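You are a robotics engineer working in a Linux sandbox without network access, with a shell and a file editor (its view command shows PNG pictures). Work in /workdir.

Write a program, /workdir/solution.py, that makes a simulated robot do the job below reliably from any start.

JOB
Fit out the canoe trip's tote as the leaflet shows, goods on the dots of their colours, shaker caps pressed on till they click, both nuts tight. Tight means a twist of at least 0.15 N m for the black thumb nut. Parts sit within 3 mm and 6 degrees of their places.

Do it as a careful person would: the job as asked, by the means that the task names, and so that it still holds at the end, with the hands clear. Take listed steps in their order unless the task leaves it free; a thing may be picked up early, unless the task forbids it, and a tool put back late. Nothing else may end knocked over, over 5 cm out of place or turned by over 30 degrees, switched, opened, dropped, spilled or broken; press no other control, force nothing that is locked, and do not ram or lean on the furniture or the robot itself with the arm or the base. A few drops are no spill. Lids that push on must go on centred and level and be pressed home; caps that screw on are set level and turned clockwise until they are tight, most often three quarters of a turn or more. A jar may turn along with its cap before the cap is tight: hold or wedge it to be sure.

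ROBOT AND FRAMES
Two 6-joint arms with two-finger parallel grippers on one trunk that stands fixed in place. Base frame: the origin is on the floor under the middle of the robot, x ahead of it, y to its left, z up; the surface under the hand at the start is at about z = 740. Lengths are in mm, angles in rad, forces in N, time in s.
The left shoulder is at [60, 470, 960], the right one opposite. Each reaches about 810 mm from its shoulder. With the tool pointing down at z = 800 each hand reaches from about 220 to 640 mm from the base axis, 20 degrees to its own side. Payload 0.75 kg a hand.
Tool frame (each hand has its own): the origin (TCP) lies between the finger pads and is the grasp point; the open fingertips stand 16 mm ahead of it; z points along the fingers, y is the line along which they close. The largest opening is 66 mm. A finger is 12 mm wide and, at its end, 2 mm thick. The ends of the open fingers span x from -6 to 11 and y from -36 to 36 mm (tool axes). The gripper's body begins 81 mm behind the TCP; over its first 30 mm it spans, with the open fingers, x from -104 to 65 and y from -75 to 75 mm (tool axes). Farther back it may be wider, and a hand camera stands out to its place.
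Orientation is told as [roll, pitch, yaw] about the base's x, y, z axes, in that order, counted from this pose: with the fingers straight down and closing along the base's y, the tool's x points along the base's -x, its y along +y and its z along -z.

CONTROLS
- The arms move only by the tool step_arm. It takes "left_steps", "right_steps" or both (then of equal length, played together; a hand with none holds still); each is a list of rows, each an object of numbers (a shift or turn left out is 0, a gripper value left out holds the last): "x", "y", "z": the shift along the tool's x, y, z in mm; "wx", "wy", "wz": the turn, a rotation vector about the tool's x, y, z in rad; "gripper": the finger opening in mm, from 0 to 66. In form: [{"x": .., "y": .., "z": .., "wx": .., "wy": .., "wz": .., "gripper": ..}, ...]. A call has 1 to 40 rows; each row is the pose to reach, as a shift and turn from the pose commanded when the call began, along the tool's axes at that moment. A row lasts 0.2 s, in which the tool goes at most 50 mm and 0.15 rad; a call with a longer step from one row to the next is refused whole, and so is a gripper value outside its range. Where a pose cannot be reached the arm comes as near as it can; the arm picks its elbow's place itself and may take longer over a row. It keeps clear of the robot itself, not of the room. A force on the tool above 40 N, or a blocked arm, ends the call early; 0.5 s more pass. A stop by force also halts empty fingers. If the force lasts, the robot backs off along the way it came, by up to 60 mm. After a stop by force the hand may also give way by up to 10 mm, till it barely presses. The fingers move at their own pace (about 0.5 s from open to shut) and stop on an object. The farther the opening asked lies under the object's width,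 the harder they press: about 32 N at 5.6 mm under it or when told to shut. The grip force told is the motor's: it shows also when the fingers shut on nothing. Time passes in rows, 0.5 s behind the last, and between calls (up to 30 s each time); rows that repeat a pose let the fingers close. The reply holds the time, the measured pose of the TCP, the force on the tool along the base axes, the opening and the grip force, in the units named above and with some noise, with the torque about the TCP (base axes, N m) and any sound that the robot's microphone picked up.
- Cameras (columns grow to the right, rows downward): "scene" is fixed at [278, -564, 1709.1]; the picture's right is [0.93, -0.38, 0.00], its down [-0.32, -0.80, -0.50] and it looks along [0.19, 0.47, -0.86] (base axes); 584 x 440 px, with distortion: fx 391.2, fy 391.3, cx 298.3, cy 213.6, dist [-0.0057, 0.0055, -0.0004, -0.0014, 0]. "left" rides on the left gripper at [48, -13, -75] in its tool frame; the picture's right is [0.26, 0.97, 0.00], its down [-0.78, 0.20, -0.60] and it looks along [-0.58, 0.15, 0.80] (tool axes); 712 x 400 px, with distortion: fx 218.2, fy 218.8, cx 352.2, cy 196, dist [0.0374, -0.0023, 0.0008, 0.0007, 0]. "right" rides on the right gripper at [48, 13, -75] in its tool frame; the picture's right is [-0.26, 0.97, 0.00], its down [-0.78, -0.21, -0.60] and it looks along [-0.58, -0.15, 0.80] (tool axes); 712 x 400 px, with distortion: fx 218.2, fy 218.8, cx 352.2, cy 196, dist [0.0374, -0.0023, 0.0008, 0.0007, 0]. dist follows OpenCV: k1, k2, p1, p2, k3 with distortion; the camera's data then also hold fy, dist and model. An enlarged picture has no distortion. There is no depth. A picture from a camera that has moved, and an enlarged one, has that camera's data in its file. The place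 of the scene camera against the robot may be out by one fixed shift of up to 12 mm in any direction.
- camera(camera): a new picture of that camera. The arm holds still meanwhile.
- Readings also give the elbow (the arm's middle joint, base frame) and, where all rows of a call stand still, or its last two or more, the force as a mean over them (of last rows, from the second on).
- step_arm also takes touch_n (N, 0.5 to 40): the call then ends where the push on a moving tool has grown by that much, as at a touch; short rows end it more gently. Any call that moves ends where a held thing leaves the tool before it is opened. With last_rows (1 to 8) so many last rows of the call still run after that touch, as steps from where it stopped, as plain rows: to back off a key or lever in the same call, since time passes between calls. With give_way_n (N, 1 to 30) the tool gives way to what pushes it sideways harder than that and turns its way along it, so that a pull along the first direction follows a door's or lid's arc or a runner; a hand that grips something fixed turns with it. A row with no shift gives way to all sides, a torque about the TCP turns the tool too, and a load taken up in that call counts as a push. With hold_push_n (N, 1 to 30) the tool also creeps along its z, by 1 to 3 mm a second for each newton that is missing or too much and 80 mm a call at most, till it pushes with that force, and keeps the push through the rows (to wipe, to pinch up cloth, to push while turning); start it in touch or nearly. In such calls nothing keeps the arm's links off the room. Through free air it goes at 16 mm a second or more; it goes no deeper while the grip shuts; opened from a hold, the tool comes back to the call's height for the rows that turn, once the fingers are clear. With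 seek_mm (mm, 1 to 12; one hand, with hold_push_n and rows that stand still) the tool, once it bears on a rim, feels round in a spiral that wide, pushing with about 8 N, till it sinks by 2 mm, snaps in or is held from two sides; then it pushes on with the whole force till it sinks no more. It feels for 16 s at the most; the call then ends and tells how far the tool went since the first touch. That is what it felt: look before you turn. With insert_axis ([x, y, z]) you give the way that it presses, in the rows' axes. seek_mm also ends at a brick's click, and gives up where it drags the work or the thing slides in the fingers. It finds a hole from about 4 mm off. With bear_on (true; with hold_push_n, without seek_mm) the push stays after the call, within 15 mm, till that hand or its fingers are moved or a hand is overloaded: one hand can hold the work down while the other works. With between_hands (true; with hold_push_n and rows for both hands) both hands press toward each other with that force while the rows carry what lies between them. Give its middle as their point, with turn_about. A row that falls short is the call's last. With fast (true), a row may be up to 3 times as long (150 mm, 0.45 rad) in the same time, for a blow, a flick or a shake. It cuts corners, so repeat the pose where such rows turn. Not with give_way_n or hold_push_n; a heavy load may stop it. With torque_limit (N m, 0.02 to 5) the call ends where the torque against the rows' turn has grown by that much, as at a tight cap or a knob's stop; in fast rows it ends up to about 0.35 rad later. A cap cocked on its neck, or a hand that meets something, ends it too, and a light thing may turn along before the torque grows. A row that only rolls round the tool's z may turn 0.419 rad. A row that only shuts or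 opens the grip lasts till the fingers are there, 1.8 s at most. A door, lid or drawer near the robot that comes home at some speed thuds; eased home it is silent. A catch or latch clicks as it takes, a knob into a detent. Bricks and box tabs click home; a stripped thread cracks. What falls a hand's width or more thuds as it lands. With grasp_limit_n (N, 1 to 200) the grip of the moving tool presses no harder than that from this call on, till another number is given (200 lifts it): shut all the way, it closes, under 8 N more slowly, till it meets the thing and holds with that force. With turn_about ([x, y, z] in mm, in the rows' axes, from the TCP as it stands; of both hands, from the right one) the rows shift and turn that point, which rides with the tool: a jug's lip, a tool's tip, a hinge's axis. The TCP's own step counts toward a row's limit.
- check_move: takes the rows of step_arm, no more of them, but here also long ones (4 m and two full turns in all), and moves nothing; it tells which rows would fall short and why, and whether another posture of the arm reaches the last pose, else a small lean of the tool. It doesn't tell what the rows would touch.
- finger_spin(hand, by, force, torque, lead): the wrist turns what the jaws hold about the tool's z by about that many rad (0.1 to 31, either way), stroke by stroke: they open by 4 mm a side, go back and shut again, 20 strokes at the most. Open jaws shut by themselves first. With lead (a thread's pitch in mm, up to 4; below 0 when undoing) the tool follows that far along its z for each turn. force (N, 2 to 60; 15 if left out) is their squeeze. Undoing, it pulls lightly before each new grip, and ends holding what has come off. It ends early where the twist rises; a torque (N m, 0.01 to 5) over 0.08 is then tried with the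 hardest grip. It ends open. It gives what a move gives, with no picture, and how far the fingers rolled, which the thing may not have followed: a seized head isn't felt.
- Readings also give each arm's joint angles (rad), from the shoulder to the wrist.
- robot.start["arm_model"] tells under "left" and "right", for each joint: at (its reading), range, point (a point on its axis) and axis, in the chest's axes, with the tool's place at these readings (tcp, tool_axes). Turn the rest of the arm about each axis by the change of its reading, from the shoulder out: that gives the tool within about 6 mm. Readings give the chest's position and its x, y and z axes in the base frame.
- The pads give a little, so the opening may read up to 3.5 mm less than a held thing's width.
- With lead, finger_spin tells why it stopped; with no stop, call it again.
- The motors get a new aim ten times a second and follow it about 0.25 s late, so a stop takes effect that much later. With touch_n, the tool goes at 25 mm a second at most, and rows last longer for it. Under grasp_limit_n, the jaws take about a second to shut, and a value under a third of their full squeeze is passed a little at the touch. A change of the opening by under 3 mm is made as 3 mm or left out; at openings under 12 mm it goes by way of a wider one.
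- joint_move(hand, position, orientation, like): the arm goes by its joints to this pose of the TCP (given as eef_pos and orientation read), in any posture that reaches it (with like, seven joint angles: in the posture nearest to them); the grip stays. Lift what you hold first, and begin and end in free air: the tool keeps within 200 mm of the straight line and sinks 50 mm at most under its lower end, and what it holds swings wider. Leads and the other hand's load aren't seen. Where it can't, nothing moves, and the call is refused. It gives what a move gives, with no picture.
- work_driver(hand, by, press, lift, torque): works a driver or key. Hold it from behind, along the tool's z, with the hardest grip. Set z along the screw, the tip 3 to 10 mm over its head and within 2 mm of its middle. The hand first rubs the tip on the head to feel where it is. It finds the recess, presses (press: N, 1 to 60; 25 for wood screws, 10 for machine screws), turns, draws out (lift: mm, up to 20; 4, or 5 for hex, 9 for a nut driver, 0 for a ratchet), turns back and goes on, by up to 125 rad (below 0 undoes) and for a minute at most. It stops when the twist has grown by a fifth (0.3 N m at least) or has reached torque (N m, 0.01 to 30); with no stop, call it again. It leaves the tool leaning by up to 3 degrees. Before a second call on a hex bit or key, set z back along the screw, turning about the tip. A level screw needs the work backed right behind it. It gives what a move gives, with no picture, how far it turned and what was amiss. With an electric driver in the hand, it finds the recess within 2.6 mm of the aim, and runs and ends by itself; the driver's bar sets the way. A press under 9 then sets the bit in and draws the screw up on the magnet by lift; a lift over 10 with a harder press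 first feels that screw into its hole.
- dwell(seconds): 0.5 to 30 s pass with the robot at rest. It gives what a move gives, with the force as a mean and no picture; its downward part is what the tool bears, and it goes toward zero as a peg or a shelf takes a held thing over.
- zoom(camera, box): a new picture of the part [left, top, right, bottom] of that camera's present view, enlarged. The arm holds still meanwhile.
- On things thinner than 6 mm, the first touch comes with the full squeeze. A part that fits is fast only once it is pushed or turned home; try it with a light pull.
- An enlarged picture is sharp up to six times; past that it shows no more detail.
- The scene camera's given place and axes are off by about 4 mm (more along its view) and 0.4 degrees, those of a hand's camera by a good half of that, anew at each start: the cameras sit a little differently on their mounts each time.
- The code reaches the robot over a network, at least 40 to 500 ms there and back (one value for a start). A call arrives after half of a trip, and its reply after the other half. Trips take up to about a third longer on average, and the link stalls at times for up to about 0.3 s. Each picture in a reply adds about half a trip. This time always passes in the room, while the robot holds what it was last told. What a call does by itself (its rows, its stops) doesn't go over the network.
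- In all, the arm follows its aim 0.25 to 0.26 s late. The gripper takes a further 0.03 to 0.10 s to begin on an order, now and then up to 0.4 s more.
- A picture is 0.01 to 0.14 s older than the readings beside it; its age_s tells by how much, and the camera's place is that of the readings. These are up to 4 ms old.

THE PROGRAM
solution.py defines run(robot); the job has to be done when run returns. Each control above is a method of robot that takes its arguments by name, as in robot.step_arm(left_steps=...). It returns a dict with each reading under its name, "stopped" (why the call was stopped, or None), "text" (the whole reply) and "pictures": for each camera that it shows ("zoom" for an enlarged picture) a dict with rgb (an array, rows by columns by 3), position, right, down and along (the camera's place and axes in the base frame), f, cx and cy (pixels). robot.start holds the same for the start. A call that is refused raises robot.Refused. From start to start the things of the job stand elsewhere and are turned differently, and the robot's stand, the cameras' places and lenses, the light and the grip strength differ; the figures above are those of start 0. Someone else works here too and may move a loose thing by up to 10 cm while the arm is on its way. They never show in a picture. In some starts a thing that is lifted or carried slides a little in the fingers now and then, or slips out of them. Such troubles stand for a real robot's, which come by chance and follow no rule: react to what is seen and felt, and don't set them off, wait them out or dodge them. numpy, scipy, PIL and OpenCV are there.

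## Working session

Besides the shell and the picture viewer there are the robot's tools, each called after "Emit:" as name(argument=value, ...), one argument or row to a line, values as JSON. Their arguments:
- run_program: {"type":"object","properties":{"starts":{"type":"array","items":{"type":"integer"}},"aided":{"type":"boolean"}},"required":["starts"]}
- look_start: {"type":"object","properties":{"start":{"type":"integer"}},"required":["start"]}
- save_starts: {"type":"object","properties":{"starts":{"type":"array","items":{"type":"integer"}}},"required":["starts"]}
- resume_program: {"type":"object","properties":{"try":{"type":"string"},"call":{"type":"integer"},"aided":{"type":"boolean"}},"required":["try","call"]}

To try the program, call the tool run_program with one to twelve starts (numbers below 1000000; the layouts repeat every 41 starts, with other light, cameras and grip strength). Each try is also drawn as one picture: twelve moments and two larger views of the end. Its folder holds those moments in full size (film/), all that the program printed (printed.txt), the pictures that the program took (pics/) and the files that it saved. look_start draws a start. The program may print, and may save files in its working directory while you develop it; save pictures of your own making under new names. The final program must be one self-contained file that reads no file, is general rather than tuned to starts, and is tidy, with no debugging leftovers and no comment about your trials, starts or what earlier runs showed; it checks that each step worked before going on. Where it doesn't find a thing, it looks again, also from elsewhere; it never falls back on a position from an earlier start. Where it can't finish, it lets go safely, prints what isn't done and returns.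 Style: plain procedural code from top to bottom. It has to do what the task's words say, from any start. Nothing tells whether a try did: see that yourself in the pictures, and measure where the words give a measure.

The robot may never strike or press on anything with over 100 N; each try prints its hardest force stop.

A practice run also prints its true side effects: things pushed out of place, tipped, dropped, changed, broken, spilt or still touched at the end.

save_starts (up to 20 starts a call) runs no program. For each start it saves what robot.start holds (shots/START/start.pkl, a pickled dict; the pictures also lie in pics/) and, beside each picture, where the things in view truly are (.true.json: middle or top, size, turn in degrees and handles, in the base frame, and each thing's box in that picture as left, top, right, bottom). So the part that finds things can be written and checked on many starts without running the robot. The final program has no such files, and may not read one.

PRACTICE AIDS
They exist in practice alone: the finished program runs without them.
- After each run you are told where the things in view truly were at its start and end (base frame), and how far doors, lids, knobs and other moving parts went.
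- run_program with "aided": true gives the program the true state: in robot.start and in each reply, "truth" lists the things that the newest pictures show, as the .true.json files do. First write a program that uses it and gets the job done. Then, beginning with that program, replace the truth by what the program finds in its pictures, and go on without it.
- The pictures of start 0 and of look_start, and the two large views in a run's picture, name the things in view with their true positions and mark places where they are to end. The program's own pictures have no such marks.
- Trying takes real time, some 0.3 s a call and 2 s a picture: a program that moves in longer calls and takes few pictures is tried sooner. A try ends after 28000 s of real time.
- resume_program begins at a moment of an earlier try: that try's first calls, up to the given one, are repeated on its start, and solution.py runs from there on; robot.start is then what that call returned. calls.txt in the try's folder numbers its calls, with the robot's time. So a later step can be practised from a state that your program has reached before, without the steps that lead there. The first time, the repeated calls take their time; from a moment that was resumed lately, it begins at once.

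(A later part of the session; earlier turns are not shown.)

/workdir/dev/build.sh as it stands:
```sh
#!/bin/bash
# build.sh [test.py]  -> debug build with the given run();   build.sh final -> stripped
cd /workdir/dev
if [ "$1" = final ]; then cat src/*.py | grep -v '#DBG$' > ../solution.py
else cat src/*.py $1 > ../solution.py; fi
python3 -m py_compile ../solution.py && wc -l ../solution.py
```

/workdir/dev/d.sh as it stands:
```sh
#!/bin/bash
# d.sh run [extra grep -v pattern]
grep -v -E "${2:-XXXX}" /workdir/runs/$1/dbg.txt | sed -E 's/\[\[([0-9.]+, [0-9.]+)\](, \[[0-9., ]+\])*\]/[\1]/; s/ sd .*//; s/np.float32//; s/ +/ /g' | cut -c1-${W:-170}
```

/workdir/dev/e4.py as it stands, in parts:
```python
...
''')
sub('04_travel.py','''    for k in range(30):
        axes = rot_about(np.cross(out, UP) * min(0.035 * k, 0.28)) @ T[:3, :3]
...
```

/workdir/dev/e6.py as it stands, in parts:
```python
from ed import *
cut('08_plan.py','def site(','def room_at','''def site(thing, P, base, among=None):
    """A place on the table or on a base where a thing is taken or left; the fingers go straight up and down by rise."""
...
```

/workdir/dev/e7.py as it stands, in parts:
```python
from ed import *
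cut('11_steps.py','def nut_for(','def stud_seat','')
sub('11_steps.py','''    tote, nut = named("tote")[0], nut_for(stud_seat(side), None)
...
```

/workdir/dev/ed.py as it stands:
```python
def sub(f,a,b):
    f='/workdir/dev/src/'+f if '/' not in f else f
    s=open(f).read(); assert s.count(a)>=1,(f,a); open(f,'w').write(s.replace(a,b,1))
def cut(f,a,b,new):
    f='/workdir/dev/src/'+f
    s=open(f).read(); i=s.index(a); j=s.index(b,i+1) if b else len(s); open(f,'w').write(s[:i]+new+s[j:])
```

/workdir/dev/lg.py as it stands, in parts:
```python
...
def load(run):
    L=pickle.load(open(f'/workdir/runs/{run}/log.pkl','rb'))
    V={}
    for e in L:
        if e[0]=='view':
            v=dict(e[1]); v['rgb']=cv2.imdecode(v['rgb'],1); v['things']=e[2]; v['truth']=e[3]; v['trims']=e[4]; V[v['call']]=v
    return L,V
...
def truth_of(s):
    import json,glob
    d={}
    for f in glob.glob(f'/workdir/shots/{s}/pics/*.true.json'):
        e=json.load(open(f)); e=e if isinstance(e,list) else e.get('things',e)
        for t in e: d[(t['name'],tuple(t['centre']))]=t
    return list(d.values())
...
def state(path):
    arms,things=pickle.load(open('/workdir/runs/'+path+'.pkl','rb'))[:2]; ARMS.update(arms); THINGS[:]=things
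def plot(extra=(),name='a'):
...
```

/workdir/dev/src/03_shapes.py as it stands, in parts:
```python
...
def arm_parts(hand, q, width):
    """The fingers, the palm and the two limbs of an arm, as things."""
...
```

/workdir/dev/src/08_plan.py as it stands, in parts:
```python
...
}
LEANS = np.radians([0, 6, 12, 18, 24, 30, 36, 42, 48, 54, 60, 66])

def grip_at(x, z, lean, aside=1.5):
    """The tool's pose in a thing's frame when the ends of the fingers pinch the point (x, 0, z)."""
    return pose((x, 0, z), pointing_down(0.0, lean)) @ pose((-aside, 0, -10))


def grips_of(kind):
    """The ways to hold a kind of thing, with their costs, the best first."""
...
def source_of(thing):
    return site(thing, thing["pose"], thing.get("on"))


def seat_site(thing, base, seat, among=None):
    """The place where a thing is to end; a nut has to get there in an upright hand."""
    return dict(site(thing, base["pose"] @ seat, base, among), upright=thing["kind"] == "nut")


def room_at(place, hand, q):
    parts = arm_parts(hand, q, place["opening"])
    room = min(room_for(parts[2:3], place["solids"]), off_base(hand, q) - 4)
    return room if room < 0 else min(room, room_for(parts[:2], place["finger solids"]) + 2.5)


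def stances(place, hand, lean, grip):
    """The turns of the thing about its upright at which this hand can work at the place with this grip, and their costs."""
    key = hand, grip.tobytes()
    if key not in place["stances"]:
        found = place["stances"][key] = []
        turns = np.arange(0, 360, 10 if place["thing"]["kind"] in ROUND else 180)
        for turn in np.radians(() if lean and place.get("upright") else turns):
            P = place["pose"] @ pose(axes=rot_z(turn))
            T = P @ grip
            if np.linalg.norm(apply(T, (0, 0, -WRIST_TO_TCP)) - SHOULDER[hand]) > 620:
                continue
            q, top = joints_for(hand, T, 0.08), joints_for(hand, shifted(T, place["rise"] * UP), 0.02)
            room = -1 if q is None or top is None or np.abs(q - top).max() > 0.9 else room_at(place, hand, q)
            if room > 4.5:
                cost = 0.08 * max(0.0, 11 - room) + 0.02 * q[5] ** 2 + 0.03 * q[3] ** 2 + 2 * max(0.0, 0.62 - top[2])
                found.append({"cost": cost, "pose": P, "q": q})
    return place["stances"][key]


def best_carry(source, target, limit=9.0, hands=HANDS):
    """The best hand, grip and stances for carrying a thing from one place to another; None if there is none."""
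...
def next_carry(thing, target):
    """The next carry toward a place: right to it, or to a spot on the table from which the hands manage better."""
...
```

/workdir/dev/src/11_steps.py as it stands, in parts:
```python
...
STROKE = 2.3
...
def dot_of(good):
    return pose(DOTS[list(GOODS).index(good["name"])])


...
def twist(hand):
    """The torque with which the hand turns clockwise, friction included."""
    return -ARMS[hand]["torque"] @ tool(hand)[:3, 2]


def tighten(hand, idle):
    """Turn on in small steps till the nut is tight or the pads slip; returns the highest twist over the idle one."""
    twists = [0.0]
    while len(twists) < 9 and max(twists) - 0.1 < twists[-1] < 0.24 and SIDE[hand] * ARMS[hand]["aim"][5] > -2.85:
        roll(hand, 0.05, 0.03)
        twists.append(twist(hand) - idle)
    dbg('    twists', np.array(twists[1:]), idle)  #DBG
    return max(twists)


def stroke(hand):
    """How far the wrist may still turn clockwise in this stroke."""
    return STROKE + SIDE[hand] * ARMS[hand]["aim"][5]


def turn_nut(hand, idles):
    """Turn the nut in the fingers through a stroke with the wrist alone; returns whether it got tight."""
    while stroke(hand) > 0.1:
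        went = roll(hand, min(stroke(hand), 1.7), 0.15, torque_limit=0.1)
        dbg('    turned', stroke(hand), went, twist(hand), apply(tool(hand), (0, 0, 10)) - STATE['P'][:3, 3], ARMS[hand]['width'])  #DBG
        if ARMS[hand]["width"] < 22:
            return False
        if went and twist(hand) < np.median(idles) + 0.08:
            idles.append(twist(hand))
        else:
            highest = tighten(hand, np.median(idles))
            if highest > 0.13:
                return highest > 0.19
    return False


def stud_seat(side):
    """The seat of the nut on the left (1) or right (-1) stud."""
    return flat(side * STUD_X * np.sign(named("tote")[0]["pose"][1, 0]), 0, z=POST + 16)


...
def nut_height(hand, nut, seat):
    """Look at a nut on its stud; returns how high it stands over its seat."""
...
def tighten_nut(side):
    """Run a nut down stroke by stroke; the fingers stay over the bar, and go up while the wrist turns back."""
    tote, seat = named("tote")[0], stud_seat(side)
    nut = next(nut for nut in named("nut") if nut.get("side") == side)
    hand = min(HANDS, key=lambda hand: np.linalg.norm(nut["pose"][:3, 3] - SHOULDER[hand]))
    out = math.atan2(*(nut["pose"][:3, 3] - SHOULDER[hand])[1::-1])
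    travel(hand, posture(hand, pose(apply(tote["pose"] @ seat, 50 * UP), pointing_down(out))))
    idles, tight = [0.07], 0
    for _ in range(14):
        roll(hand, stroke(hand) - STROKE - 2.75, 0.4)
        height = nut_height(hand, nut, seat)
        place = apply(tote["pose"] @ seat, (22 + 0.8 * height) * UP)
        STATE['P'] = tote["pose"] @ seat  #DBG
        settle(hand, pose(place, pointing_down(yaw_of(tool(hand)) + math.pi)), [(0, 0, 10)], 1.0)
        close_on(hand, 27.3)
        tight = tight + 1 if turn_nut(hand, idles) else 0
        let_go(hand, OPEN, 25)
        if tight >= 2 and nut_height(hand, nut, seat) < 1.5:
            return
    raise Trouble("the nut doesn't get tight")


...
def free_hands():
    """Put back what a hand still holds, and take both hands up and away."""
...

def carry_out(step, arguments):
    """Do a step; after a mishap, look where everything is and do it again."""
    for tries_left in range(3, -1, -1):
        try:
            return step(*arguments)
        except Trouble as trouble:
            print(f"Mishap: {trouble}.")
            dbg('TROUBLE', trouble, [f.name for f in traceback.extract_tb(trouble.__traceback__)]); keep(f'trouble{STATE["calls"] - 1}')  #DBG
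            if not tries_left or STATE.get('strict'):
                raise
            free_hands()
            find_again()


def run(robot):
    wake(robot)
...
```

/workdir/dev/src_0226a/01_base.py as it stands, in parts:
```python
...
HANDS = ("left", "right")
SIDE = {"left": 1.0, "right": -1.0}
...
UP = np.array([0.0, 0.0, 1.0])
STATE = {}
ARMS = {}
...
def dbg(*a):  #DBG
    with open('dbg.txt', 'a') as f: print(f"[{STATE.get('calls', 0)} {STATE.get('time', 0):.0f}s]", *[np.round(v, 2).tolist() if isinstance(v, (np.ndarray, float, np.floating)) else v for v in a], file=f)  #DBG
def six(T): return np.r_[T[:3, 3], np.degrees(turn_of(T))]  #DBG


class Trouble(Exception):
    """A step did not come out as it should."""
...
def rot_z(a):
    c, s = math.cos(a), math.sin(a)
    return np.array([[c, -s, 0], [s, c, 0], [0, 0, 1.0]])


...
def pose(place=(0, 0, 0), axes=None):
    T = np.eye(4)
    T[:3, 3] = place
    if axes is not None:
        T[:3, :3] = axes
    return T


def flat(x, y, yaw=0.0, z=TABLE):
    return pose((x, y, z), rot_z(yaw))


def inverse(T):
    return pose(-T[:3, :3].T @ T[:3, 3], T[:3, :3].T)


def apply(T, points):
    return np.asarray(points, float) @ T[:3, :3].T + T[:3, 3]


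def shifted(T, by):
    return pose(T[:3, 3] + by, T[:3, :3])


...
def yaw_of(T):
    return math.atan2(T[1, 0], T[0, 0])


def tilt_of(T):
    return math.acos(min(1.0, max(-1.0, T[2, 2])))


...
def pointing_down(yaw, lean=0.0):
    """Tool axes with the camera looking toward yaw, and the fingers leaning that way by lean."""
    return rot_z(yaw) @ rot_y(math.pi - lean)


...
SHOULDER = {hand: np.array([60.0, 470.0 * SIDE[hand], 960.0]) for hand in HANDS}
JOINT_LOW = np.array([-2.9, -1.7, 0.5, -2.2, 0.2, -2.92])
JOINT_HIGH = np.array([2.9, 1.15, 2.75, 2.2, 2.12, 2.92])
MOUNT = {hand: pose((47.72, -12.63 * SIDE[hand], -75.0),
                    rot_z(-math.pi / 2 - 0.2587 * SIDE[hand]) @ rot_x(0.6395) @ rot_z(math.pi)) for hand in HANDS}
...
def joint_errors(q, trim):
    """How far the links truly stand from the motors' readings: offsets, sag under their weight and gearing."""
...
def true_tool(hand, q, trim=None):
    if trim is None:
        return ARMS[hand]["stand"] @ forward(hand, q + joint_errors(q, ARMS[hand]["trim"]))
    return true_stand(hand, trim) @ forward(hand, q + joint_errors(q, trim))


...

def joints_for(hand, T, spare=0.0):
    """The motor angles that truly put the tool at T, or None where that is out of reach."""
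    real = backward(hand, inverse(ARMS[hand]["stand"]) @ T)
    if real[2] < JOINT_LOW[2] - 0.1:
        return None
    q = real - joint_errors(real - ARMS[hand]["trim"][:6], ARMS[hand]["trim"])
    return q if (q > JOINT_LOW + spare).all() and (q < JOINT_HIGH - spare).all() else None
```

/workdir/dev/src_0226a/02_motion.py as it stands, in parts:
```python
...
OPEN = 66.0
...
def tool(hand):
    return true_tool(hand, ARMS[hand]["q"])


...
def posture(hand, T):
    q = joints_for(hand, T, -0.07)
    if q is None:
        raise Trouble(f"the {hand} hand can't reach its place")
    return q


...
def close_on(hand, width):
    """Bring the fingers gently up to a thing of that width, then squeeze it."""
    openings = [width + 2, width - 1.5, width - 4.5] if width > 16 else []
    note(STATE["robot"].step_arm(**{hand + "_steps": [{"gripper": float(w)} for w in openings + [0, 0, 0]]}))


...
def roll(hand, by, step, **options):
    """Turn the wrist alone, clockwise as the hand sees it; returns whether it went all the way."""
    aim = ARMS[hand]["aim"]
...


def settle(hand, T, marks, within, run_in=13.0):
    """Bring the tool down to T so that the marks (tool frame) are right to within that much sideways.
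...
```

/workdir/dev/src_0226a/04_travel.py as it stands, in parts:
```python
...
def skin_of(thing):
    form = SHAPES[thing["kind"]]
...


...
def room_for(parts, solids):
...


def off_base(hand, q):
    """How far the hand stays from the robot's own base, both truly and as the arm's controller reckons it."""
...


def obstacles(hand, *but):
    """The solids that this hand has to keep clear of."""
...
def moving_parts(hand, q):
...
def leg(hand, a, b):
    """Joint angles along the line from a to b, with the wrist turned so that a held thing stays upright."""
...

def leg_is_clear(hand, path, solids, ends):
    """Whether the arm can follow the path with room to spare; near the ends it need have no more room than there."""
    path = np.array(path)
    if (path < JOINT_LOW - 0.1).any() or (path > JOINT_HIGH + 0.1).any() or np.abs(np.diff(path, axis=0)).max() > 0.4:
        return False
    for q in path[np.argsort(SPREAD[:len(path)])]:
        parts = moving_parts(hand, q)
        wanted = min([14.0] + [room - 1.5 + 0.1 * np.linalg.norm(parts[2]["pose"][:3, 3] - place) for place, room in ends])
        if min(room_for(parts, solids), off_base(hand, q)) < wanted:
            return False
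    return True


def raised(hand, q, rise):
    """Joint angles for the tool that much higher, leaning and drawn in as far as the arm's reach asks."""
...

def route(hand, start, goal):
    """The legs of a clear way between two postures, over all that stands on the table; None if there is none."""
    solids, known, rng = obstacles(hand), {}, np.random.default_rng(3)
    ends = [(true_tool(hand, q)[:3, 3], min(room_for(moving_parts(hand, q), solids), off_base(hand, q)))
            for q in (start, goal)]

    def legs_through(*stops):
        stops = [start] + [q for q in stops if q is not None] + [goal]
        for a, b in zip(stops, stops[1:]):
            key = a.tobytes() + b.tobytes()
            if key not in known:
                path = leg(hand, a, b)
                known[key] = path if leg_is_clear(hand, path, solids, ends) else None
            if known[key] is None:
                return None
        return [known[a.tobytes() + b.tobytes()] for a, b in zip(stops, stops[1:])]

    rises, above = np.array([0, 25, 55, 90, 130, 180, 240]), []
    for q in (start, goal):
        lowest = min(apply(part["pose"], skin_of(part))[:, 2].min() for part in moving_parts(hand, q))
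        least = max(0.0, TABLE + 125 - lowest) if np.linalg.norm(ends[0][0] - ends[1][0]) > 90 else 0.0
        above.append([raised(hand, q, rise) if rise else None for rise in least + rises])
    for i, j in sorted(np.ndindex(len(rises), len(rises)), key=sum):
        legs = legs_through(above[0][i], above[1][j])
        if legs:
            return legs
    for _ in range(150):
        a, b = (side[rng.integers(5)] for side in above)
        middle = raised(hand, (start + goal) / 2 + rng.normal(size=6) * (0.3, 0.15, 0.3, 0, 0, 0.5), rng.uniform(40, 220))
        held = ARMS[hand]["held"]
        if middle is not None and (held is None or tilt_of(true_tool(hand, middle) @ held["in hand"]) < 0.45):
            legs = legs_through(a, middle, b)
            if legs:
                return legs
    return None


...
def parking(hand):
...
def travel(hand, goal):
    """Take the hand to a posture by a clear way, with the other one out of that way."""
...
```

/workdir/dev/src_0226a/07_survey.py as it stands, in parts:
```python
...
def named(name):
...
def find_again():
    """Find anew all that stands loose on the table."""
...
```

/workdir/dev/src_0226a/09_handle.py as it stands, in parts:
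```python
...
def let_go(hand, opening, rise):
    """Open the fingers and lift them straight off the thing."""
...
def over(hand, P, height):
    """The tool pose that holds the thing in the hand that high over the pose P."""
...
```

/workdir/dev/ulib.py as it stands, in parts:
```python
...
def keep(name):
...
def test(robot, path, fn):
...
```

```bash
cd /workdir/dev; W=260 ./d.sh 036_start3 "search|KEEP tr|settle|fit tote|!!"
```

```text
[3 2290s] nut height 0.76 [-0.18, 0.21, 0.57]
[6 2297s] GRIP 20 [-0.36, -0.32, 8.04] 26.8 ['right_gripper_force: 32.6']
[28 2331s] tw [-0.23, -0.21, -0.2, -0.2, -0.17, -0.17, -0.1, -0.14, -0.1, -0.11, -0.11, -0.1, -0.12, -0.09, -0.1, -0.08, -0.1, -0.08, -0.1, -0.04, -0.06, -0.09]
[28 2331s] w [26.8, 26.8, 26.8, 26.8, 26.8, 26.8, 26.8, 26.8, 26.8, 26.8, 26.8, 26.8, 26.8, 26.8, 26.8, 26.8, 26.8, 26.8, 26.8, 26.8, 26.8, 26.8]
[62 2385s] tw [0.11, 0.09, 0.11, 0.04, 0.07, 0.09, 0.09, 0.07, 0.09, 0.1, 0.06, 0.11, 0.13, 0.14, 0.14, 0.13, 0.18, 0.17, 0.14, 0.07, 0.16, 0.17, 0.21, 0.24, 0.25, 0.31, 0.27, 0.29, 0.32, 0.32, 0.37, 0.35, 0.42, 0.4]
[62 2385s] w [26.8, 26.8, 26.8, 26.8, 26.8, 26.8, 26.8, 26.8, 26.8, 26.8, 26.8, 26.8, 26.8, 26.8, 26.8, 26.8, 26.8, 26.4, 26.4, 26.4, 26.0, 26.0, 26.0, 26.0, 26.0, 26.0, 26.0, 26.0, 26.0, 26.4, 26.4, 26.4, 26.4, 26.4]
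[65 2388s] nut height 0.79 [-0.17, 0.23, 0.61]
[68 2395s] GRIP 20 [0.3, -0.03, 8.27] 26.4 ['right_gripper_force: 32.9']
[90 2429s] tw [-0.12, -0.11, -0.17, -0.3, -0.32, -0.27, -0.34, -0.26, -0.24, -0.29, -0.26, -0.23, -0.13, -0.15, -0.11, -0.13, -0.08, -0.1, -0.09, -0.07, -0.14, -0.08]
[90 2429s] w [26.4, 26.4, 26.0, 26.0, 26.0, 26.0, 26.4, 26.4, 26.4, 26.4, 26.4, 26.4, 26.4, 26.4, 26.4, 26.4, 26.4, 26.4, 26.4, 26.4, 26.4, 26.4]
[95 2439s] nut height 0.79 [-0.06, 0.02, 0.41]
[99 2448s] GRIP 22 [-0.73, 0.36, 11.65] 26.4 ['left_gripper_force: 32.7']
[100 2449s] limit 0.2 False -0.16 0.02 26.4
[101 2450s] rest -0.07 0.02
[104 2454s] nut height 0.81 [-0.13, -0.14, 0.14]
[109 2465s] GRIP 22 [-0.23, -0.13, 11.17] 26.4 ['left_gripper_force: 33.4']
[110 2469s] limit 0.3 True 0.17 0.39 26.0
[111 2470s] rest 0.12 0.4
[114 2473s] nut height 0.8 [-0.12, -0.35, 0.1]
[117 2480s] GRIP 22 [0.07, 0.25, 11.19] 26.0 ['left_gripper_force: 32.1']
[118 2485s] limit 0.4 True 0.16 0.4 26.4
[119 2486s] rest 0.13 0.4
[122 2489s] nut height 0.76 [-0.04, -0.24, 0.3]
[127 2501s] GRIP 19 [0.12, 0.28, 7.84] 26.8 ['left_gripper_force: 33.1']
[128 2503s] limit 0.2 False -0.06 0.23 26.0
[129 2504s] rest -0.08 0.23
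[132 2507s] nut height 0.72 [-0.11, -0.23, 0.21]
[135 2515s] GRIP 19 [-0.04, 0.03, 7.62] 26.0 ['left_gripper_force: 32.7']
[136 2516s] limit 0.3 False -0.21 0.05 26.4
[137 2517s] rest -0.07 0.05
[140 2520s] nut height 0.76 [-0.14, -0.17, 0.21]
[143 2527s] GRIP 19 [-0.02, 0.11, 9.05] 26.0 ['left_gripper_force: 32.2']
[144 2531s] limit 0.4 True 0.18 0.4 26.0
[145 2532s] rest 0.12 0.4
```

```bash
cd /workdir/dev; cat > u32.py <<'E'
def main():
    for side, hand in ((1, 'left'), (-1, 'right')):
        tote, seat = named("tote")[0], stud_seat(side)
        nut = next(nut for nut in named("nut") if nut.get("side") == side)
        arm = ARMS[hand]
        out = math.atan2(*(nut["pose"][:3, 3] - SHOULDER[hand])[1::-1])
        travel(hand, posture(hand, pose(apply(tote["pose"] @ seat, 50 * UP), pointing_down(out))))
        def grip(h, x):
            roll(hand, stroke(hand) - STROKE - 2.75, 0.4)
            nut_height(hand, nut, seat)
            settle(hand, pose(apply(tote["pose"] @ seat, h * UP), pointing_down(yaw_of(tool(hand)) + math.pi)) @ pose((-x, 0, 0)), [(0, 0, 10)], 0.5)
            close_on(hand, 27.3)
            dbg('GRIP', h, x, apply(inverse(tool(hand)), apply(tote['pose'] @ seat, 0 * UP)), arm['width'])
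        def series(by, n):
            r = []
            for i in range(n):
                roll(hand, by, 0.03); r.append((twist(hand), arm['width']))
            dbg('  tw', np.array(r)[:, 0]); dbg('  w ', np.array(r)[:, 1], apply(inverse(tool(hand)), apply(tote['pose'] @ seat, 0 * UP)))
        for h, x in ((22, 0), (22, 2.5), (19.5, 0), (19.5, 2.5)):
            grip(h, x); series(0.05, 12); let_go(hand, OPEN, 25)

def run(robot):
    test(robot, '/workdir/runs/035_start3/end.pkl', main)
E
./build.sh "ulib.py u32.py"
```

```text
2257 ../solution.py
```

Emit:
resume_program(
  try="035_start3",
  call=1124,
)

```text
start 3: the program ran to its end; ended at 2566 s after 168 calls; force stops 0; side effects: none; picture: runs/037_start3/film.png
truly, at the start (base frame, mm): plywood tote middle [558.0, 4.0, 828.0], turned 127.0 degrees; long divider middle [520.0, 220.0, 778.0], turned 0.0 degrees; short divider middle [520.0, 260.0, 778.0], turned 0.0 degrees; short divider middle [520.0, 300.0, 778.0], turned 0.0 degrees; short divider middle [520.0, 340.0, 778.0], turned 0.0 degrees; salt shaker middle [463.0, -284.0, 782.0], turned 36.0 degrees; pepper shaker middle [343.0, -392.0, 782.0], turned 90.0 degrees; cinnamon shaker middle [733.0, -302.0, 782.0], turned -19.0 degrees; chili shaker middle [515.0, -391.0, 782.0], turned -60.0 degrees; oil flask middle [585.0, -243.0, 797.0], turned -46.0 degrees; syrup flask middle [702.0, -227.0, 797.0], turned -82.0 degrees; soap flask middle [642.0, -502.0, 797.0], turned -71.0 degrees; match tin middle [614.0, -363.0, 787.0], turned -71.0 degrees; carrying bar middle [360.0, 8.0, 748.0], turned -96.0 degrees; shaker cap middle [360.0, -213.0, 747.0], turned -82.0 degrees; shaker cap middle [361.0, -297.0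, 747.0], turned 146.0 degrees
truly, at the end (base frame, mm): plywood tote middle [405.0, 36.0, 828.0], turned 90.0 degrees; long divider middle [404.0, 36.0, 779.0], turned -90.0 degrees; short divider middle [404.0, -30.0, 779.0], turned 0.0 degrees; short divider middle [405.0, 36.0, 779.0], turned 0.0 degrees; short divider middle [405.0, 102.0, 779.0], turned 0.0 degrees; salt shaker middle [435.0, -64.0, 791.0], turned 54.0 degrees; pepper shaker middle [437.0, 3.0, 791.0], turned 109.0 degrees; cinnamon shaker middle [436.0, 68.0, 791.0], turned 51.0 degrees; chili shaker middle [438.0, 134.0, 791.0], turned -161.0 degrees; oil flask middle [372.0, -62.0, 806.0], turned -7.0 degrees; syrup flask middle [371.0, 4.0, 806.0], turned -63.0 degrees; soap flask middle [372.0, 69.0, 806.0], turned -12.0 degrees; match tin middle [374.0, 138.0, 796.0], turned -11.0 degrees; carrying bar middle [405.0, 36.0, 898.0], turned -91.0 degrees; shaker cap middle [437.0, 3.0, 831.0], turned -73.0 degrees; shaker cap middle [436.0, 68.0, 831.0], turned -144.0 degrees
```

```bash
cd /workdir/dev; W=200 ./d.sh 037_start3 "search|KEEP tr|settle|fit tote|nut height"
```

```text
[11 2307s] GRIP 22 0 [-0.34, -0.18, 21.37] 26.0
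[23 2326s] tw [0.29, 0.32, 0.4, 0.43, 0.36, 0.38, 0.17, 0.22, 0.18, 0.28, 0.32, 0.29]
[23 2326s] w [26.0, 26.0, 26.4, 26.4, 26.4, 26.4, 26.4, 26.4, 26.0, 25.6, 25.6, 25.6] [-5.54, -0.62, 21.27]
[30 2337s] GRIP 22 2.5 [2.89, -0.34, 20.66] 26.4
[42 2356s] tw [0.14, 0.21, 0.28, 0.46, 0.46, 0.38, 0.35, 0.27, 0.32, 0.26, 0.2, 0.18]
[42 2356s] w [26.4, 26.4, 26.4, 26.4, 26.4, 26.4, 26.8, 26.8, 26.8, 26.8, 26.8, 26.4] [4.8, -0.63, 20.25]
[52 2374s] GRIP 19.5 0 [0.53, -0.33, 19.43] 26.8
[64 2393s] tw [0.15, 0.12, 0.2, 0.29, 0.38, 0.4, 0.43, 0.38, 0.4, 0.35, 0.21, 0.18]
[64 2393s] w [26.4, 26.4, 26.0, 26.0, 26.0, 26.4, 26.4, 26.4, 26.4, 26.8, 26.4, 26.0] [-3.55, -0.47, 19.26]
[72 2407s] GRIP 19.5 2.5 [2.94, -0.32, 18.62] 26.8
[84 2426s] tw [0.2, 0.18, 0.14, 0.19, 0.3, 0.4, 0.38, 0.4, 0.34, 0.3, 0.25, 0.19]
[84 2426s] w [26.8, 26.4, 26.4, 26.4, 26.4, 26.4, 26.4, 26.4, 26.8, 26.8, 26.8, 26.8] [5.59, -0.44, 18.21]
[94 2446s] GRIP 22 0 [0.11, -0.28, 20.62] 26.8
[106 2465s] tw [0.28, 0.31, 0.22, 0.22, 0.17, 0.16, 0.08, 0.18, 0.33, 0.4, 0.37, 0.43]
[106 2465s] w [26.8, 26.8, 26.8, 26.8, 26.8, 26.4, 26.4, 26.0, 26.0, 26.0, 26.4, 26.4] [0.01, -0.23, 20.41]
[115 2481s] GRIP 22 2.5 [2.83, -0.09, 20.96] 26.4
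[127 2500s] tw [0.35, 0.38, 0.35, 0.35, 0.33, 0.27, 0.26, 0.19, 0.15, 0.12, 0.19, 0.3]
[127 2500s] w [26.4, 26.4, 26.4, 26.8, 26.8, 26.8, 26.8, 26.8, 26.4, 26.4, 26.4, 26.4] [5.16, -0.26, 20.14]
[135 2514s] GRIP 19.5 0 [0.1, -0.13, 17.54] 26.4
[147 2533s] tw [0.26, 0.12, 0.18, 0.17, 0.19, 0.19, 0.21, 0.16, 0.18, 0.19, 0.24, 0.22]
[147 2533s] w [26.0, 26.0, 26.0, 26.0, 26.0, 26.0, 26.0, 26.0, 26.0, 26.0, 26.0, 26.0] [0.26, -0.04, 17.19]
[154 2545s] GRIP 19.5 2.5 [2.58, -0.2, 18.45] 26.4
[166 2563s] tw [0.31, 0.36, 0.41, 0.41, 0.33, 0.36, 0.31, 0.26, 0.12, 0.11, 0.18, 0.35]
[166 2563s] w [26.4, 26.4, 26.4, 26.4, 26.8, 26.8, 26.8, 26.8, 26.4, 26.4, 26.4, 26.4] [4.27, -0.29, 18.02]
```

```bash
cd /workdir/dev; python3 - <<'E'
from ed import *
cut('11_steps.py','def tighten(hand, idle):','def stroke(hand):','''def tighten(hand, idle):
    """Turn on in small steps, far enough for the pads to bite on the nut's facets; returns the highest twist."""
    twists = [0.0]
    while len(twists) < 15 and twists[-1] < 0.28 and SIDE[hand] * ARMS[hand]["aim"][5] > -2.85:
        roll(hand, 0.05, 0.03)
        twists.append(twist(hand) - idle)
    dbg('    twists', np.array(twists[1:]), idle)  #DBG
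    return max(twists)


''')
sub('11_steps.py','return highest > 0.19','return highest > 0.21')
sub('11_steps.py','nut_height(hand, nut, seat) < 1.5','nut_height(hand, nut, seat) < 2.5')
sub('11_steps.py','(22 + 0.8 * height)','(22.5 + 0.7 * height)')
E
./build.sh ulib.py; cat > q6.py <<'E'
from lg import *
import time
state('032_start2/trouble402')
salt=named('salt shaker')[0]; tote=named('tote')[0]
print(salt['pose'][:3,3], six(tote['pose']), six(named('leaflet')[0]['pose']))
src=source_of(salt); tg=seat_site(salt,tote,dot_of(salt))
for a,b in ((src,src),(tg,tg),(src,tg)):
    p=best_carry(a,b); print(p and (p['hand'],p['cost'],180-math.degrees(tilt_of(p['grip']))))
for cost,lean,grip in grips_of('shaker'):
    if lean>0.5:
        best=None
        for turn in np.radians(range(0,360,10)):
            T=salt['pose']@pose(axes=rot_z(turn))@grip
            q=joints_for('right',T,0.08); top=joints_for('right',shifted(T,src['rise']*UP),0.02)
            if q is not None:
                r=room_at(src,'right',q)
                if best is None or r>best[0]: best=(round(r,1),round(math.degrees(turn)),top is not None,np.round(q,2))
        print(round(math.degrees(lean)),grip[2,3].round(),best)
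plot()
E
python3 q6.py
```

```text
2234 ../solution.py
[ 746.63759876 -186.52489657  740.05437993] [ 4.31810659e+02  6.90237125e+01  7.39661512e+02 -2.54575812e-02
 -1.35761860e-02  8.93419489e+01] [6.84291717e+02 1.41988178e+02 7.40356774e+02 8.93440867e-09
 2.58134226e-08 4.02619217e-01]
None
('left', np.float64(1.937223225993089), 30.0)
None
30 69.0 None
30 76.0 None
36 69.0 None
36 76.0 None
42 68.0 None
42 75.0 None
48 68.0 None
48 75.0 None
54 67.0 None
54 74.0 None
60 66.0 None
60 73.0 None
66 65.0 None
66 72.0 None
```

```bash
cd /workdir/dev; cat > q7.py <<'E'
from lg import *
import glob
state('032_start2/trouble402')
print(np.round(ARMS['right']['trim'][:6],3))
def table(P):
  for lean in range(42,80,3):
    out=math.atan2(*(P-SHOULDER['right'])[1::-1])
    T=pose(P,rot_z(out))@grip_at(0,67,math.radians(lean))
    q=joints_for('right',T,-0.6)
    print(lean,None if q is None else np.round(q,2), None if q is None else round(min(apply(p['pose'],skin_of(p))[:,2].min() for p in arm_parts('right',q,66)[2:3])))
table(named('salt shaker')[0]['pose'][:3,3])
for s in range(20):
    try: t=truth_of(s)
    except Exception as e: print(s,e); continue
    d=sorted([(round(min(np.hypot(x['centre'][0]-60,x['centre'][1]-y) for y in (470,-470))),x['name']) for x in t],reverse=True)
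    print(s,d[:3])
for f in glob.glob('/workdir/runs/032_start*/k0.pkl'):
    a=pickle.load(open(f,'rb'))[0]; print([np.round(joint_errors(np.array([0.4,1.0,0.6,0,0.3,0]),a[h]['trim']),2).tolist() for h in HANDS])
E
python3 q7.py; python3 - <<'E'
import pickle
s=pickle.load(open('/workdir/shots/0/start.pkl','rb'))
print([ (j['range']) for j in s['arm_model']['right']['joints']] if isinstance(s['arm_model']['right'],dict) and 'joints' in s['arm_model']['right'] else s['arm_model']['right'])
E
```

```text
[ 0.003 -0.001  0.003 -0.002 -0.038 -0.029]
42 None None
45 [ 0.39  1.2   0.55 -0.    0.64  0.03] 816
48 [ 0.39  1.16  0.67 -0.    0.51  0.04] 811
51 [ 0.39  1.13  0.76 -0.01  0.4   0.04] 806
54 [ 0.39  1.11  0.83 -0.01  0.29  0.04] 800
57 [ 0.39  1.1   0.89 -0.02  0.2   0.05] 795
60 [ 0.39  1.09  0.94 -0.05  0.1   0.08] 790
63 None None
66 None None
69 None None
72 None None
75 None None
78 None None
0 [(693, 'salt shaker'), (592, 'syrup flask'), (584, 'plywood tote')]
1 [(678, 'chili shaker'), (674, 'syrup flask'), (615, 'plywood tote')]
2 [(738, 'salt shaker'), (654, 'cinnamon shaker'), (592, 'plywood tote')]
3 [(694, 'cinnamon shaker'), (686, 'syrup flask'), (682, 'plywood tote')]
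4 [(651, 'match tin'), (648, 'pepper shaker'), (631, 'cinnamon shaker')]
5 [(699, 'match tin'), (625, 'pepper shaker'), (591, 'plywood tote')]
6 [(731, 'soap flask'), (674, 'syrup flask'), (662, 'plywood tote')]
7 [(665, 'cinnamon shaker'), (656, 'match tin'), (596, 'pepper shaker')]
8 [(688, 'chili shaker'), (663, 'soap flask'), (645, 'match tin')]
9 [(674, 'oil flask'), (630, 'salt shaker'), (617, 'syrup flask')]
10 [(604, 'syrup flask'), (593, 'pepper shaker'), (549, 'plywood tote')]
11 [(640, 'match tin'), (597, 'pepper shaker'), (577, 'plywood tote')]
12 [(699, 'match tin'), (677, 'syrup flask'), (661, 'salt shaker')]
13 [(643, 'pepper shaker'), (616, 'plywood tote'), (610, 'syrup flask')]
14 [(761, 'salt shaker'), (679, 'match tin'), (609, 'plywood tote')]
15 [(682, 'pepper shaker'), (661, 'syrup flask'), (599, 'oil flask')]
16 [(680, 'match tin'), (667, 'cinnamon shaker'), (594, 'plywood tote')]
17 [(663, 'match tin'), (646, 'oil flask'), (605, 'syrup flask')]
18 [(689, 'syrup flask'), (655, 'chili shaker'), (624, 'soap flask')]
19 [(698, 'pepper shaker'), (693, 'match tin'), (629, 'shaker cap')]
[[-0.02, -0.01, -0.01, 0.08, -0.02, 0.04], [0.0, -0.0, 0.0, -0.0, -0.04, -0.03]]
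[[0.01, 0.01, -0.01, -0.05, -0.01, 0.02], [-0.01, 0.0, 0.0, 0.05, -0.03, 0.01]]
[[0.02, -0.0, -0.01, -0.0, -0.05, -0.03], [-0.02, -0.0, 0.0, 0.02, 0.02, 0.09]]
[[-0.01, 0.01, -0.0, 0.02, 0.02, -0.04], [0.01, -0.0, -0.01, -0.02, -0.0, -0.01]]
[[0.01, -0.0, -0.0, -0.01, -0.02, -0.03], [-0.03, 0.01, 0.0, 0.04, 0.04, -0.05]]
[[-0.01, 0.0, -0.0, 0.03, 0.0, -0.01], [0.02, 0.0, 0.0, -0.05, 0.0, -0.03]]
{'at': [0.66026, -0.07278, 0.0, 1.5399, -0.00035, 1.69367, 0.65572], 'range': [[-3.05433, 3.05433], [-1.81514, 1.22173], [0.0, 0.0], [0.03491, 3.10669], [-3.05433, 3.05433], [-1.8326, 2.19911], [-3.05433, 3.05433]], 'point': [[60.0, -470.0, -48.0], [60.0, -470.0, 0.0], [60.0, -470.0, 0.0], [89.7, -447.0, 303.5], [246.8, -325.0, 324.2], [325.3, -264.0, 334.6], [323.8, -265.2, 229.9]], 'axis': [[0.0, 0.0, 1.0], [-0.6133, 0.7898, 0.0], [0.0, 0.0, 0.0], [-0.6133, 0.7898, 0.0], [0.7856, 0.61, 0.1035], [-0.6133, 0.7899, -0.0004], [-0.015, -0.0121, -0.9998]], 'slides': [False, False, False, False, False, False, False], 'tcp': [322.4, -266.4, 134.9], 'tool_axes': [[-0.9999, -0.0036, 0.0142], [-0.0038, 0.9999, -0.012], [-0.0142, -0.0121, -0.9998]]}
```

```bash
cd /workdir/dev; grep -n "JOINT_LOW\|JOINT_HIGH" src/*.py; python3 - <<'E'
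from ed import *
sub('01_base.py','''JOINT_HIGH = np.array([2.9, 1.15, 2.75, 2.2, 2.12, 2.92])
''','''JOINT_HIGH = np.array([2.9, 1.205, 2.75, 2.2, 2.12, 2.92])
LEEWAY = np.array([1.0, 0.05, 1.0, 1.0, 0.5, 1.0])
''')
sub('01_base.py','''def joints_for(hand''','''def in_range(q, spare):
    return (q > JOINT_LOW + spare * LEEWAY).all() and (q < JOINT_HIGH - spare * LEEWAY).all()


def joints_for(hand''')
sub('01_base.py','''q if (q > JOINT_LOW + spare).all() and (q < JOINT_HIGH - spare).all() else None''','''q if in_range(q, spare) else None''')
sub('04_travel.py','''(path < JOINT_LOW - 0.1).any() or (path > JOINT_HIGH + 0.1).any() or''','''not in_range(path, -0.1) or''')
sub('08_plan.py','''LEANS = np.radians([0, 6, 12, 18, 24, 30, 36, 42, 48, 54, 60, 66])''','''LEANS = np.radians([0, 6, 12, 18, 24, 30, 36, 42, 48, 51, 54, 57, 60, 63, 66])''')
sub('08_plan.py','''                cost = 0.08 * max(0.0, 11 - room) + 0.02 * q[5] ** 2 + 0.03 * q[3] ** 2 + 2 * max(0.0, 0.62 - top[2])
''','''                cost = (0.08 * max(0.0, 11 - room) + 0.02 * q[5] ** 2 + 0.03 * q[3] ** 2
                        + 2 * max(0.0, 0.62 - top[2]) + 10 * max(0.0, q[1] - 1.13))
''')
E
./build.sh ulib.py; cat > q6.py <<'E'
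from lg import *
import time
for d in (0,10,19,23):
    state('032_start2/trouble402')
    salt=named('salt shaker')[0]; tote=named('tote')[0]
    out=(salt['pose'][:3,3]-SHOULDER['right'])*(1,1,0); salt['pose']=shifted(salt['pose'],d*out/np.linalg.norm(out))
    print('dist',np.linalg.norm(out)+d)
    for k in range(4):
        tg=seat_site(salt,tote,dot_of(salt)); t=time.time()
        p=next_carry(salt,tg)
        print(p and (p['hand'],round(p['cost'],2),round(180-math.degrees(tilt_of(p['grip']))),p['onto'] is tg,p['to']['pose'][:2,3].round(),p['from']['q'].round(2),p['to']['q'].round(2)),round(time.time()-t,1))
        if not p or p['onto'] is tg: break
        salt['pose']=p['from']['pose']; h=p['hand']; a=ARMS[h]; a['held']=salt; a['width']=47; salt['in hand']=inverse(p['grip'])
        r=route(h,posture(h,over(h,p['from']['pose'],46)),posture(h,over(h,p['to']['pose'],46))); print('  route',r and [len(x) for x in r], r and max(tilt_of(true_tool(h,q)@salt['in hand']) for l in r for q in l))
        a['held']=None
        salt['pose']=p['to']['pose']
E
python3 q6.py
```

```text
src/01_base.py:126:JOINT_LOW = np.array([-2.9, -1.7, 0.5, -2.2, 0.2, -2.92])
src/01_base.py:127:JOINT_HIGH = np.array([2.9, 1.15, 2.75, 2.2, 2.12, 2.92])
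src/01_base.py:189:    if real[2] < JOINT_LOW[2] - 0.1:
src/01_base.py:192:    return q if (q > JOINT_LOW + spare).all() and (q < JOINT_HIGH - spare).all() else None
src/04_travel.py:73:    if (path < JOINT_LOW - 0.1).any() or (path > JOINT_HIGH + 0.1).any() or np.abs(np.diff(path, axis=0)).max() > 0.4:
2240 ../solution.py
dist 742.8521564212343
('right', np.float64(2.42), 48, False, array([561.,  23.]), array([ 0.4 ,  1.16,  0.67, -0.09,  0.51,  0.15]), array([ 0.7 ,  0.99,  1.  ,  0.67,  0.45, -0.83])) 4.0
  route None None
('left', np.float64(1.4), 30, True, array([464., -30.]), array([ 0.67,  1.06,  0.74,  0.26,  0.95, -0.76]), array([ 0.78,  1.04,  0.75,  0.4 ,  1.13, -1.2 ])) 0.5
dist 752.8521564212343
('right', np.float64(3.24), 51, False, array([561.,  23.]), array([ 0.4 ,  1.2 ,  0.62, -0.1 ,  0.47,  0.16]), array([ 0.7 ,  0.98,  1.06,  0.86,  0.39, -1.02])) 3.9
  route None None
('left', np.float64(1.4), 30, True, array([464., -30.]), array([ 0.67,  1.06,  0.74,  0.26,  0.95, -0.76]), array([ 0.78,  1.04,  0.75,  0.4 ,  1.13, -1.2 ])) 0.6
dist 761.8521564212343
('right', np.float64(4.2), 60, False, array([561.,  23.]), array([ 0.35,  1.2 ,  0.72,  0.68,  0.27, -0.72]), array([ 0.59,  1.11,  0.9 ,  1.27,  0.75, -1.62])) 3.3
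  route [7, 16, 7] 0.0017479059184047768
('left', np.float64(1.4), 30, True, array([464., -30.]), array([ 0.67,  1.06,  0.74,  0.26,  0.95, -0.76]), array([ 0.78,  1.04,  0.75,  0.4 ,  1.13, -1.2 ])) 0.4
dist 765.8521564212343
None 0.5
```

```bash
cd /workdir/dev; cat > q8.py <<'E'
from lg import *
def why(hand,path,solids,ends):
    path=np.array(path)
    if not in_range(path,-0.1): return 'range',path.min(0).round(2),path.max(0).round(2)
    if np.abs(np.diff(path,axis=0)).max()>0.4: return 'jump'
    for k,q in enumerate(path):
        parts=moving_parts(hand,q)
        wanted=min([14.0]+[room-1.5+0.1*np.linalg.norm(parts[2]['pose'][:3,3]-place) for place,room in ends])
        r=[round(room_for([p],solids),1) for p in parts]+[round(off_base(hand,q),1)]
        if min(r)<wanted: return 'room',k,len(path),r,round(wanted,1)
    return 'ok'
def explain(hand,start,goal):
    solids=obstacles(hand)
    ends=[(true_tool(hand,q)[:3,3],min(room_for(moving_parts(hand,q),solids),off_base(hand,q))) for q in (start,goal)]
    print(ends,start.round(2),goal.round(2))
    for rise in (25,55,90,130,180):
        a,b=raised(hand,start,rise),raised(hand,goal,rise)
        print(rise,a is None or a.round(2),b is None or b.round(2))
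        a=start if a is None else a; b=goal if b is None else b
        for x,y in ((start,a),(a,b),(b,goal)): print('    ',why(hand,leg(hand,x,y),solids,ends))
if __name__=='__main__':
    state('032_start2/trouble402')
    salt=named('salt shaker')[0]; tote=named('tote')[0]
    p=next_carry(salt,seat_site(salt,tote,dot_of(salt)))
    salt['pose']=p['from']['pose']; h=p['hand']; a=ARMS[h]; a['held']=salt; a['width']=47; salt['in hand']=inverse(p['grip'])
    print(ARMS['left']['q'],parking('left')); ARMS['left']['q']=parking('left')
    explain(h,posture(h,over(h,p['from']['pose'],46)),posture(h,over(h,p['to']['pose'],46)))
    state('032_start9/trouble97'); h='right'; bar=named('bar')[0]
    P=flat(436.8,-373.33,math.radians(-29.78))
    explain(h,ARMS[h]['aim'],posture(h,over(h,P,30)))
    plot([dict(kind='bar',pose=P,col=(255,0,0))])
E
python3 q8.py
```

```text
[ 0.57871939  0.91732402  0.75685451  0.43191855  1.6697372  -1.94353338] [ 0.20970705 -0.40880108  1.87858961 -0.08203936  1.69720169  0.14906022]
[(array([ 740.5975345 , -188.72311316,  860.86114094]), 30.0), (array([558.25513155,  17.36767704, 860.80675537]), 28.866790771484375)] [ 0.4   1.09  0.66 -0.08  0.6   0.13] [ 0.7   0.92  1.    0.57  0.52 -0.72]
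25 [ 0.4   1.06  0.63 -0.07  0.65  0.13] [ 0.7   0.88  0.98  0.52  0.57 -0.66]
     ok
     ok
     ok
55 [ 0.4   1.04  0.57 -0.06  0.74  0.12] [ 0.7   0.84  0.95  0.47  0.63 -0.6 ]
     ok
     ok
     ok
90 [ 0.4   1.02  0.5  -0.06  0.81  0.11] [ 0.7   0.81  0.88  0.41  0.71 -0.53]
     ok
     ok
     ok
130 [ 0.4   0.97  0.48 -0.06  0.82  0.11] [ 0.7   0.8   0.78  0.36  0.83 -0.47]
     ok
     ok
     ok
180 [ 0.4   0.92  0.47 -0.06  0.8   0.11] [ 0.7   0.83  0.55  0.31  1.01 -0.38]
     ok
     ok
     ok
[(array([336.96928554, -47.67823107, 786.07329719]), 27.36883544921875), (array([ 437.70391184, -373.8416115 ,  787.47538275]), 22.840923309326172)] [ 1.01  0.75  1.36 -0.05  1.07 -0.62] [ 0.26  0.45  1.94 -0.05  0.79  0.76]
25 [ 1.01  0.71  1.34 -0.05  1.13 -0.62] [ 0.26  0.39  1.92 -0.05  0.86  0.76]
     ok
     ('room', 5, 39, [30.0, 18.4, 30.0, 30.0, 7.2, 30.0], 14.0)
     ok
55 [ 1.01  0.66  1.32 -0.05  1.2  -0.62] [ 0.26  0.33  1.9  -0.05  0.95  0.76]
     ok
     ('room', 10, 39, [30.0, 27.1, 4.9, 30.0, 30.0, 30.0], 14.0)
     ('room', 1, 8, [30.0, 30.0, 30.0, 30.0, 13.2, 30.0], 14.0)
90 [ 1.01  0.62  1.28 -0.05  1.29 -0.62] [ 0.26  0.26  1.87 -0.05  1.05  0.76]
     ok
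     ('room', 13, 39, [30.0, 12.8, 30.0, 30.0, 28.0, 30.0], 14.0)
     ('room', 4, 11, [30.0, 30.0, 30.0, 30.0, 11.6, 30.0], 14.0)
130 [ 1.    0.58  1.21 -0.05  1.4  -0.62] [ 0.26  0.2   1.81 -0.05  1.17  0.76]
     ok
     ('room', 15, 39, [30.0, 22.4, 30.0, 30.0, 13.0, 30.0], 14.0)
     ('room', 7, 14, [30.0, 30.0, 30.0, 30.0, 13.6, 30.0], 14.0)
180 [ 1.    0.55  1.09 -0.05  1.54 -0.62] [ 0.26  0.14  1.71 -0.05  1.33  0.76]
     ok
     ok
     ('room', 11, 17, [30.0, 30.0, 30.0, 30.0, 9.8, 30.0], 14.0)
```

```bash
cd /workdir/dev; python3 - <<'E'
from ed import *
sub('04_travel.py','''def leg_is_clear(hand, path, solids, ends):''','''def leg_is_clear(hand, path, solids, ends, spare):''')
sub('04_travel.py','''min([14.0] + [room''','''min([spare] + [room''')
sub('04_travel.py','''def route(hand, start, goal):''','''def route(hand, start, goal, spare=14.0):''')
sub('04_travel.py','''leg_is_clear(hand, path, solids, ends) else''','''leg_is_clear(hand, path, solids, ends, spare) else''')
sub('04_travel.py','''            if legs:
                return legs
    return None


def follow''','''            if legs:
                return legs
    return route(hand, start, goal, 6.0) if spare > 6 else None


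def follow''')
cut('11_steps.py','def carry_out(step, arguments):','def run(robot):','''def carry_out(step, arguments):
    """Do a step; after a mishap, look where everything is and do it again."""
    for attempt in range(6):
        try:
            if attempt:
                free_hands()
                find_again()
            return step(*arguments)
        except Trouble as trouble:
            print(f"Mishap: {trouble}.")
            dbg('TROUBLE', trouble, [f.name for f in traceback.extract_tb(trouble.__traceback__)]); keep(f'trouble{STATE["calls"] - 1}')  #DBG
    raise Trouble("a step keeps failing")


''')
E
./build.sh ulib.py
```

```text
2240 ../solution.py
```

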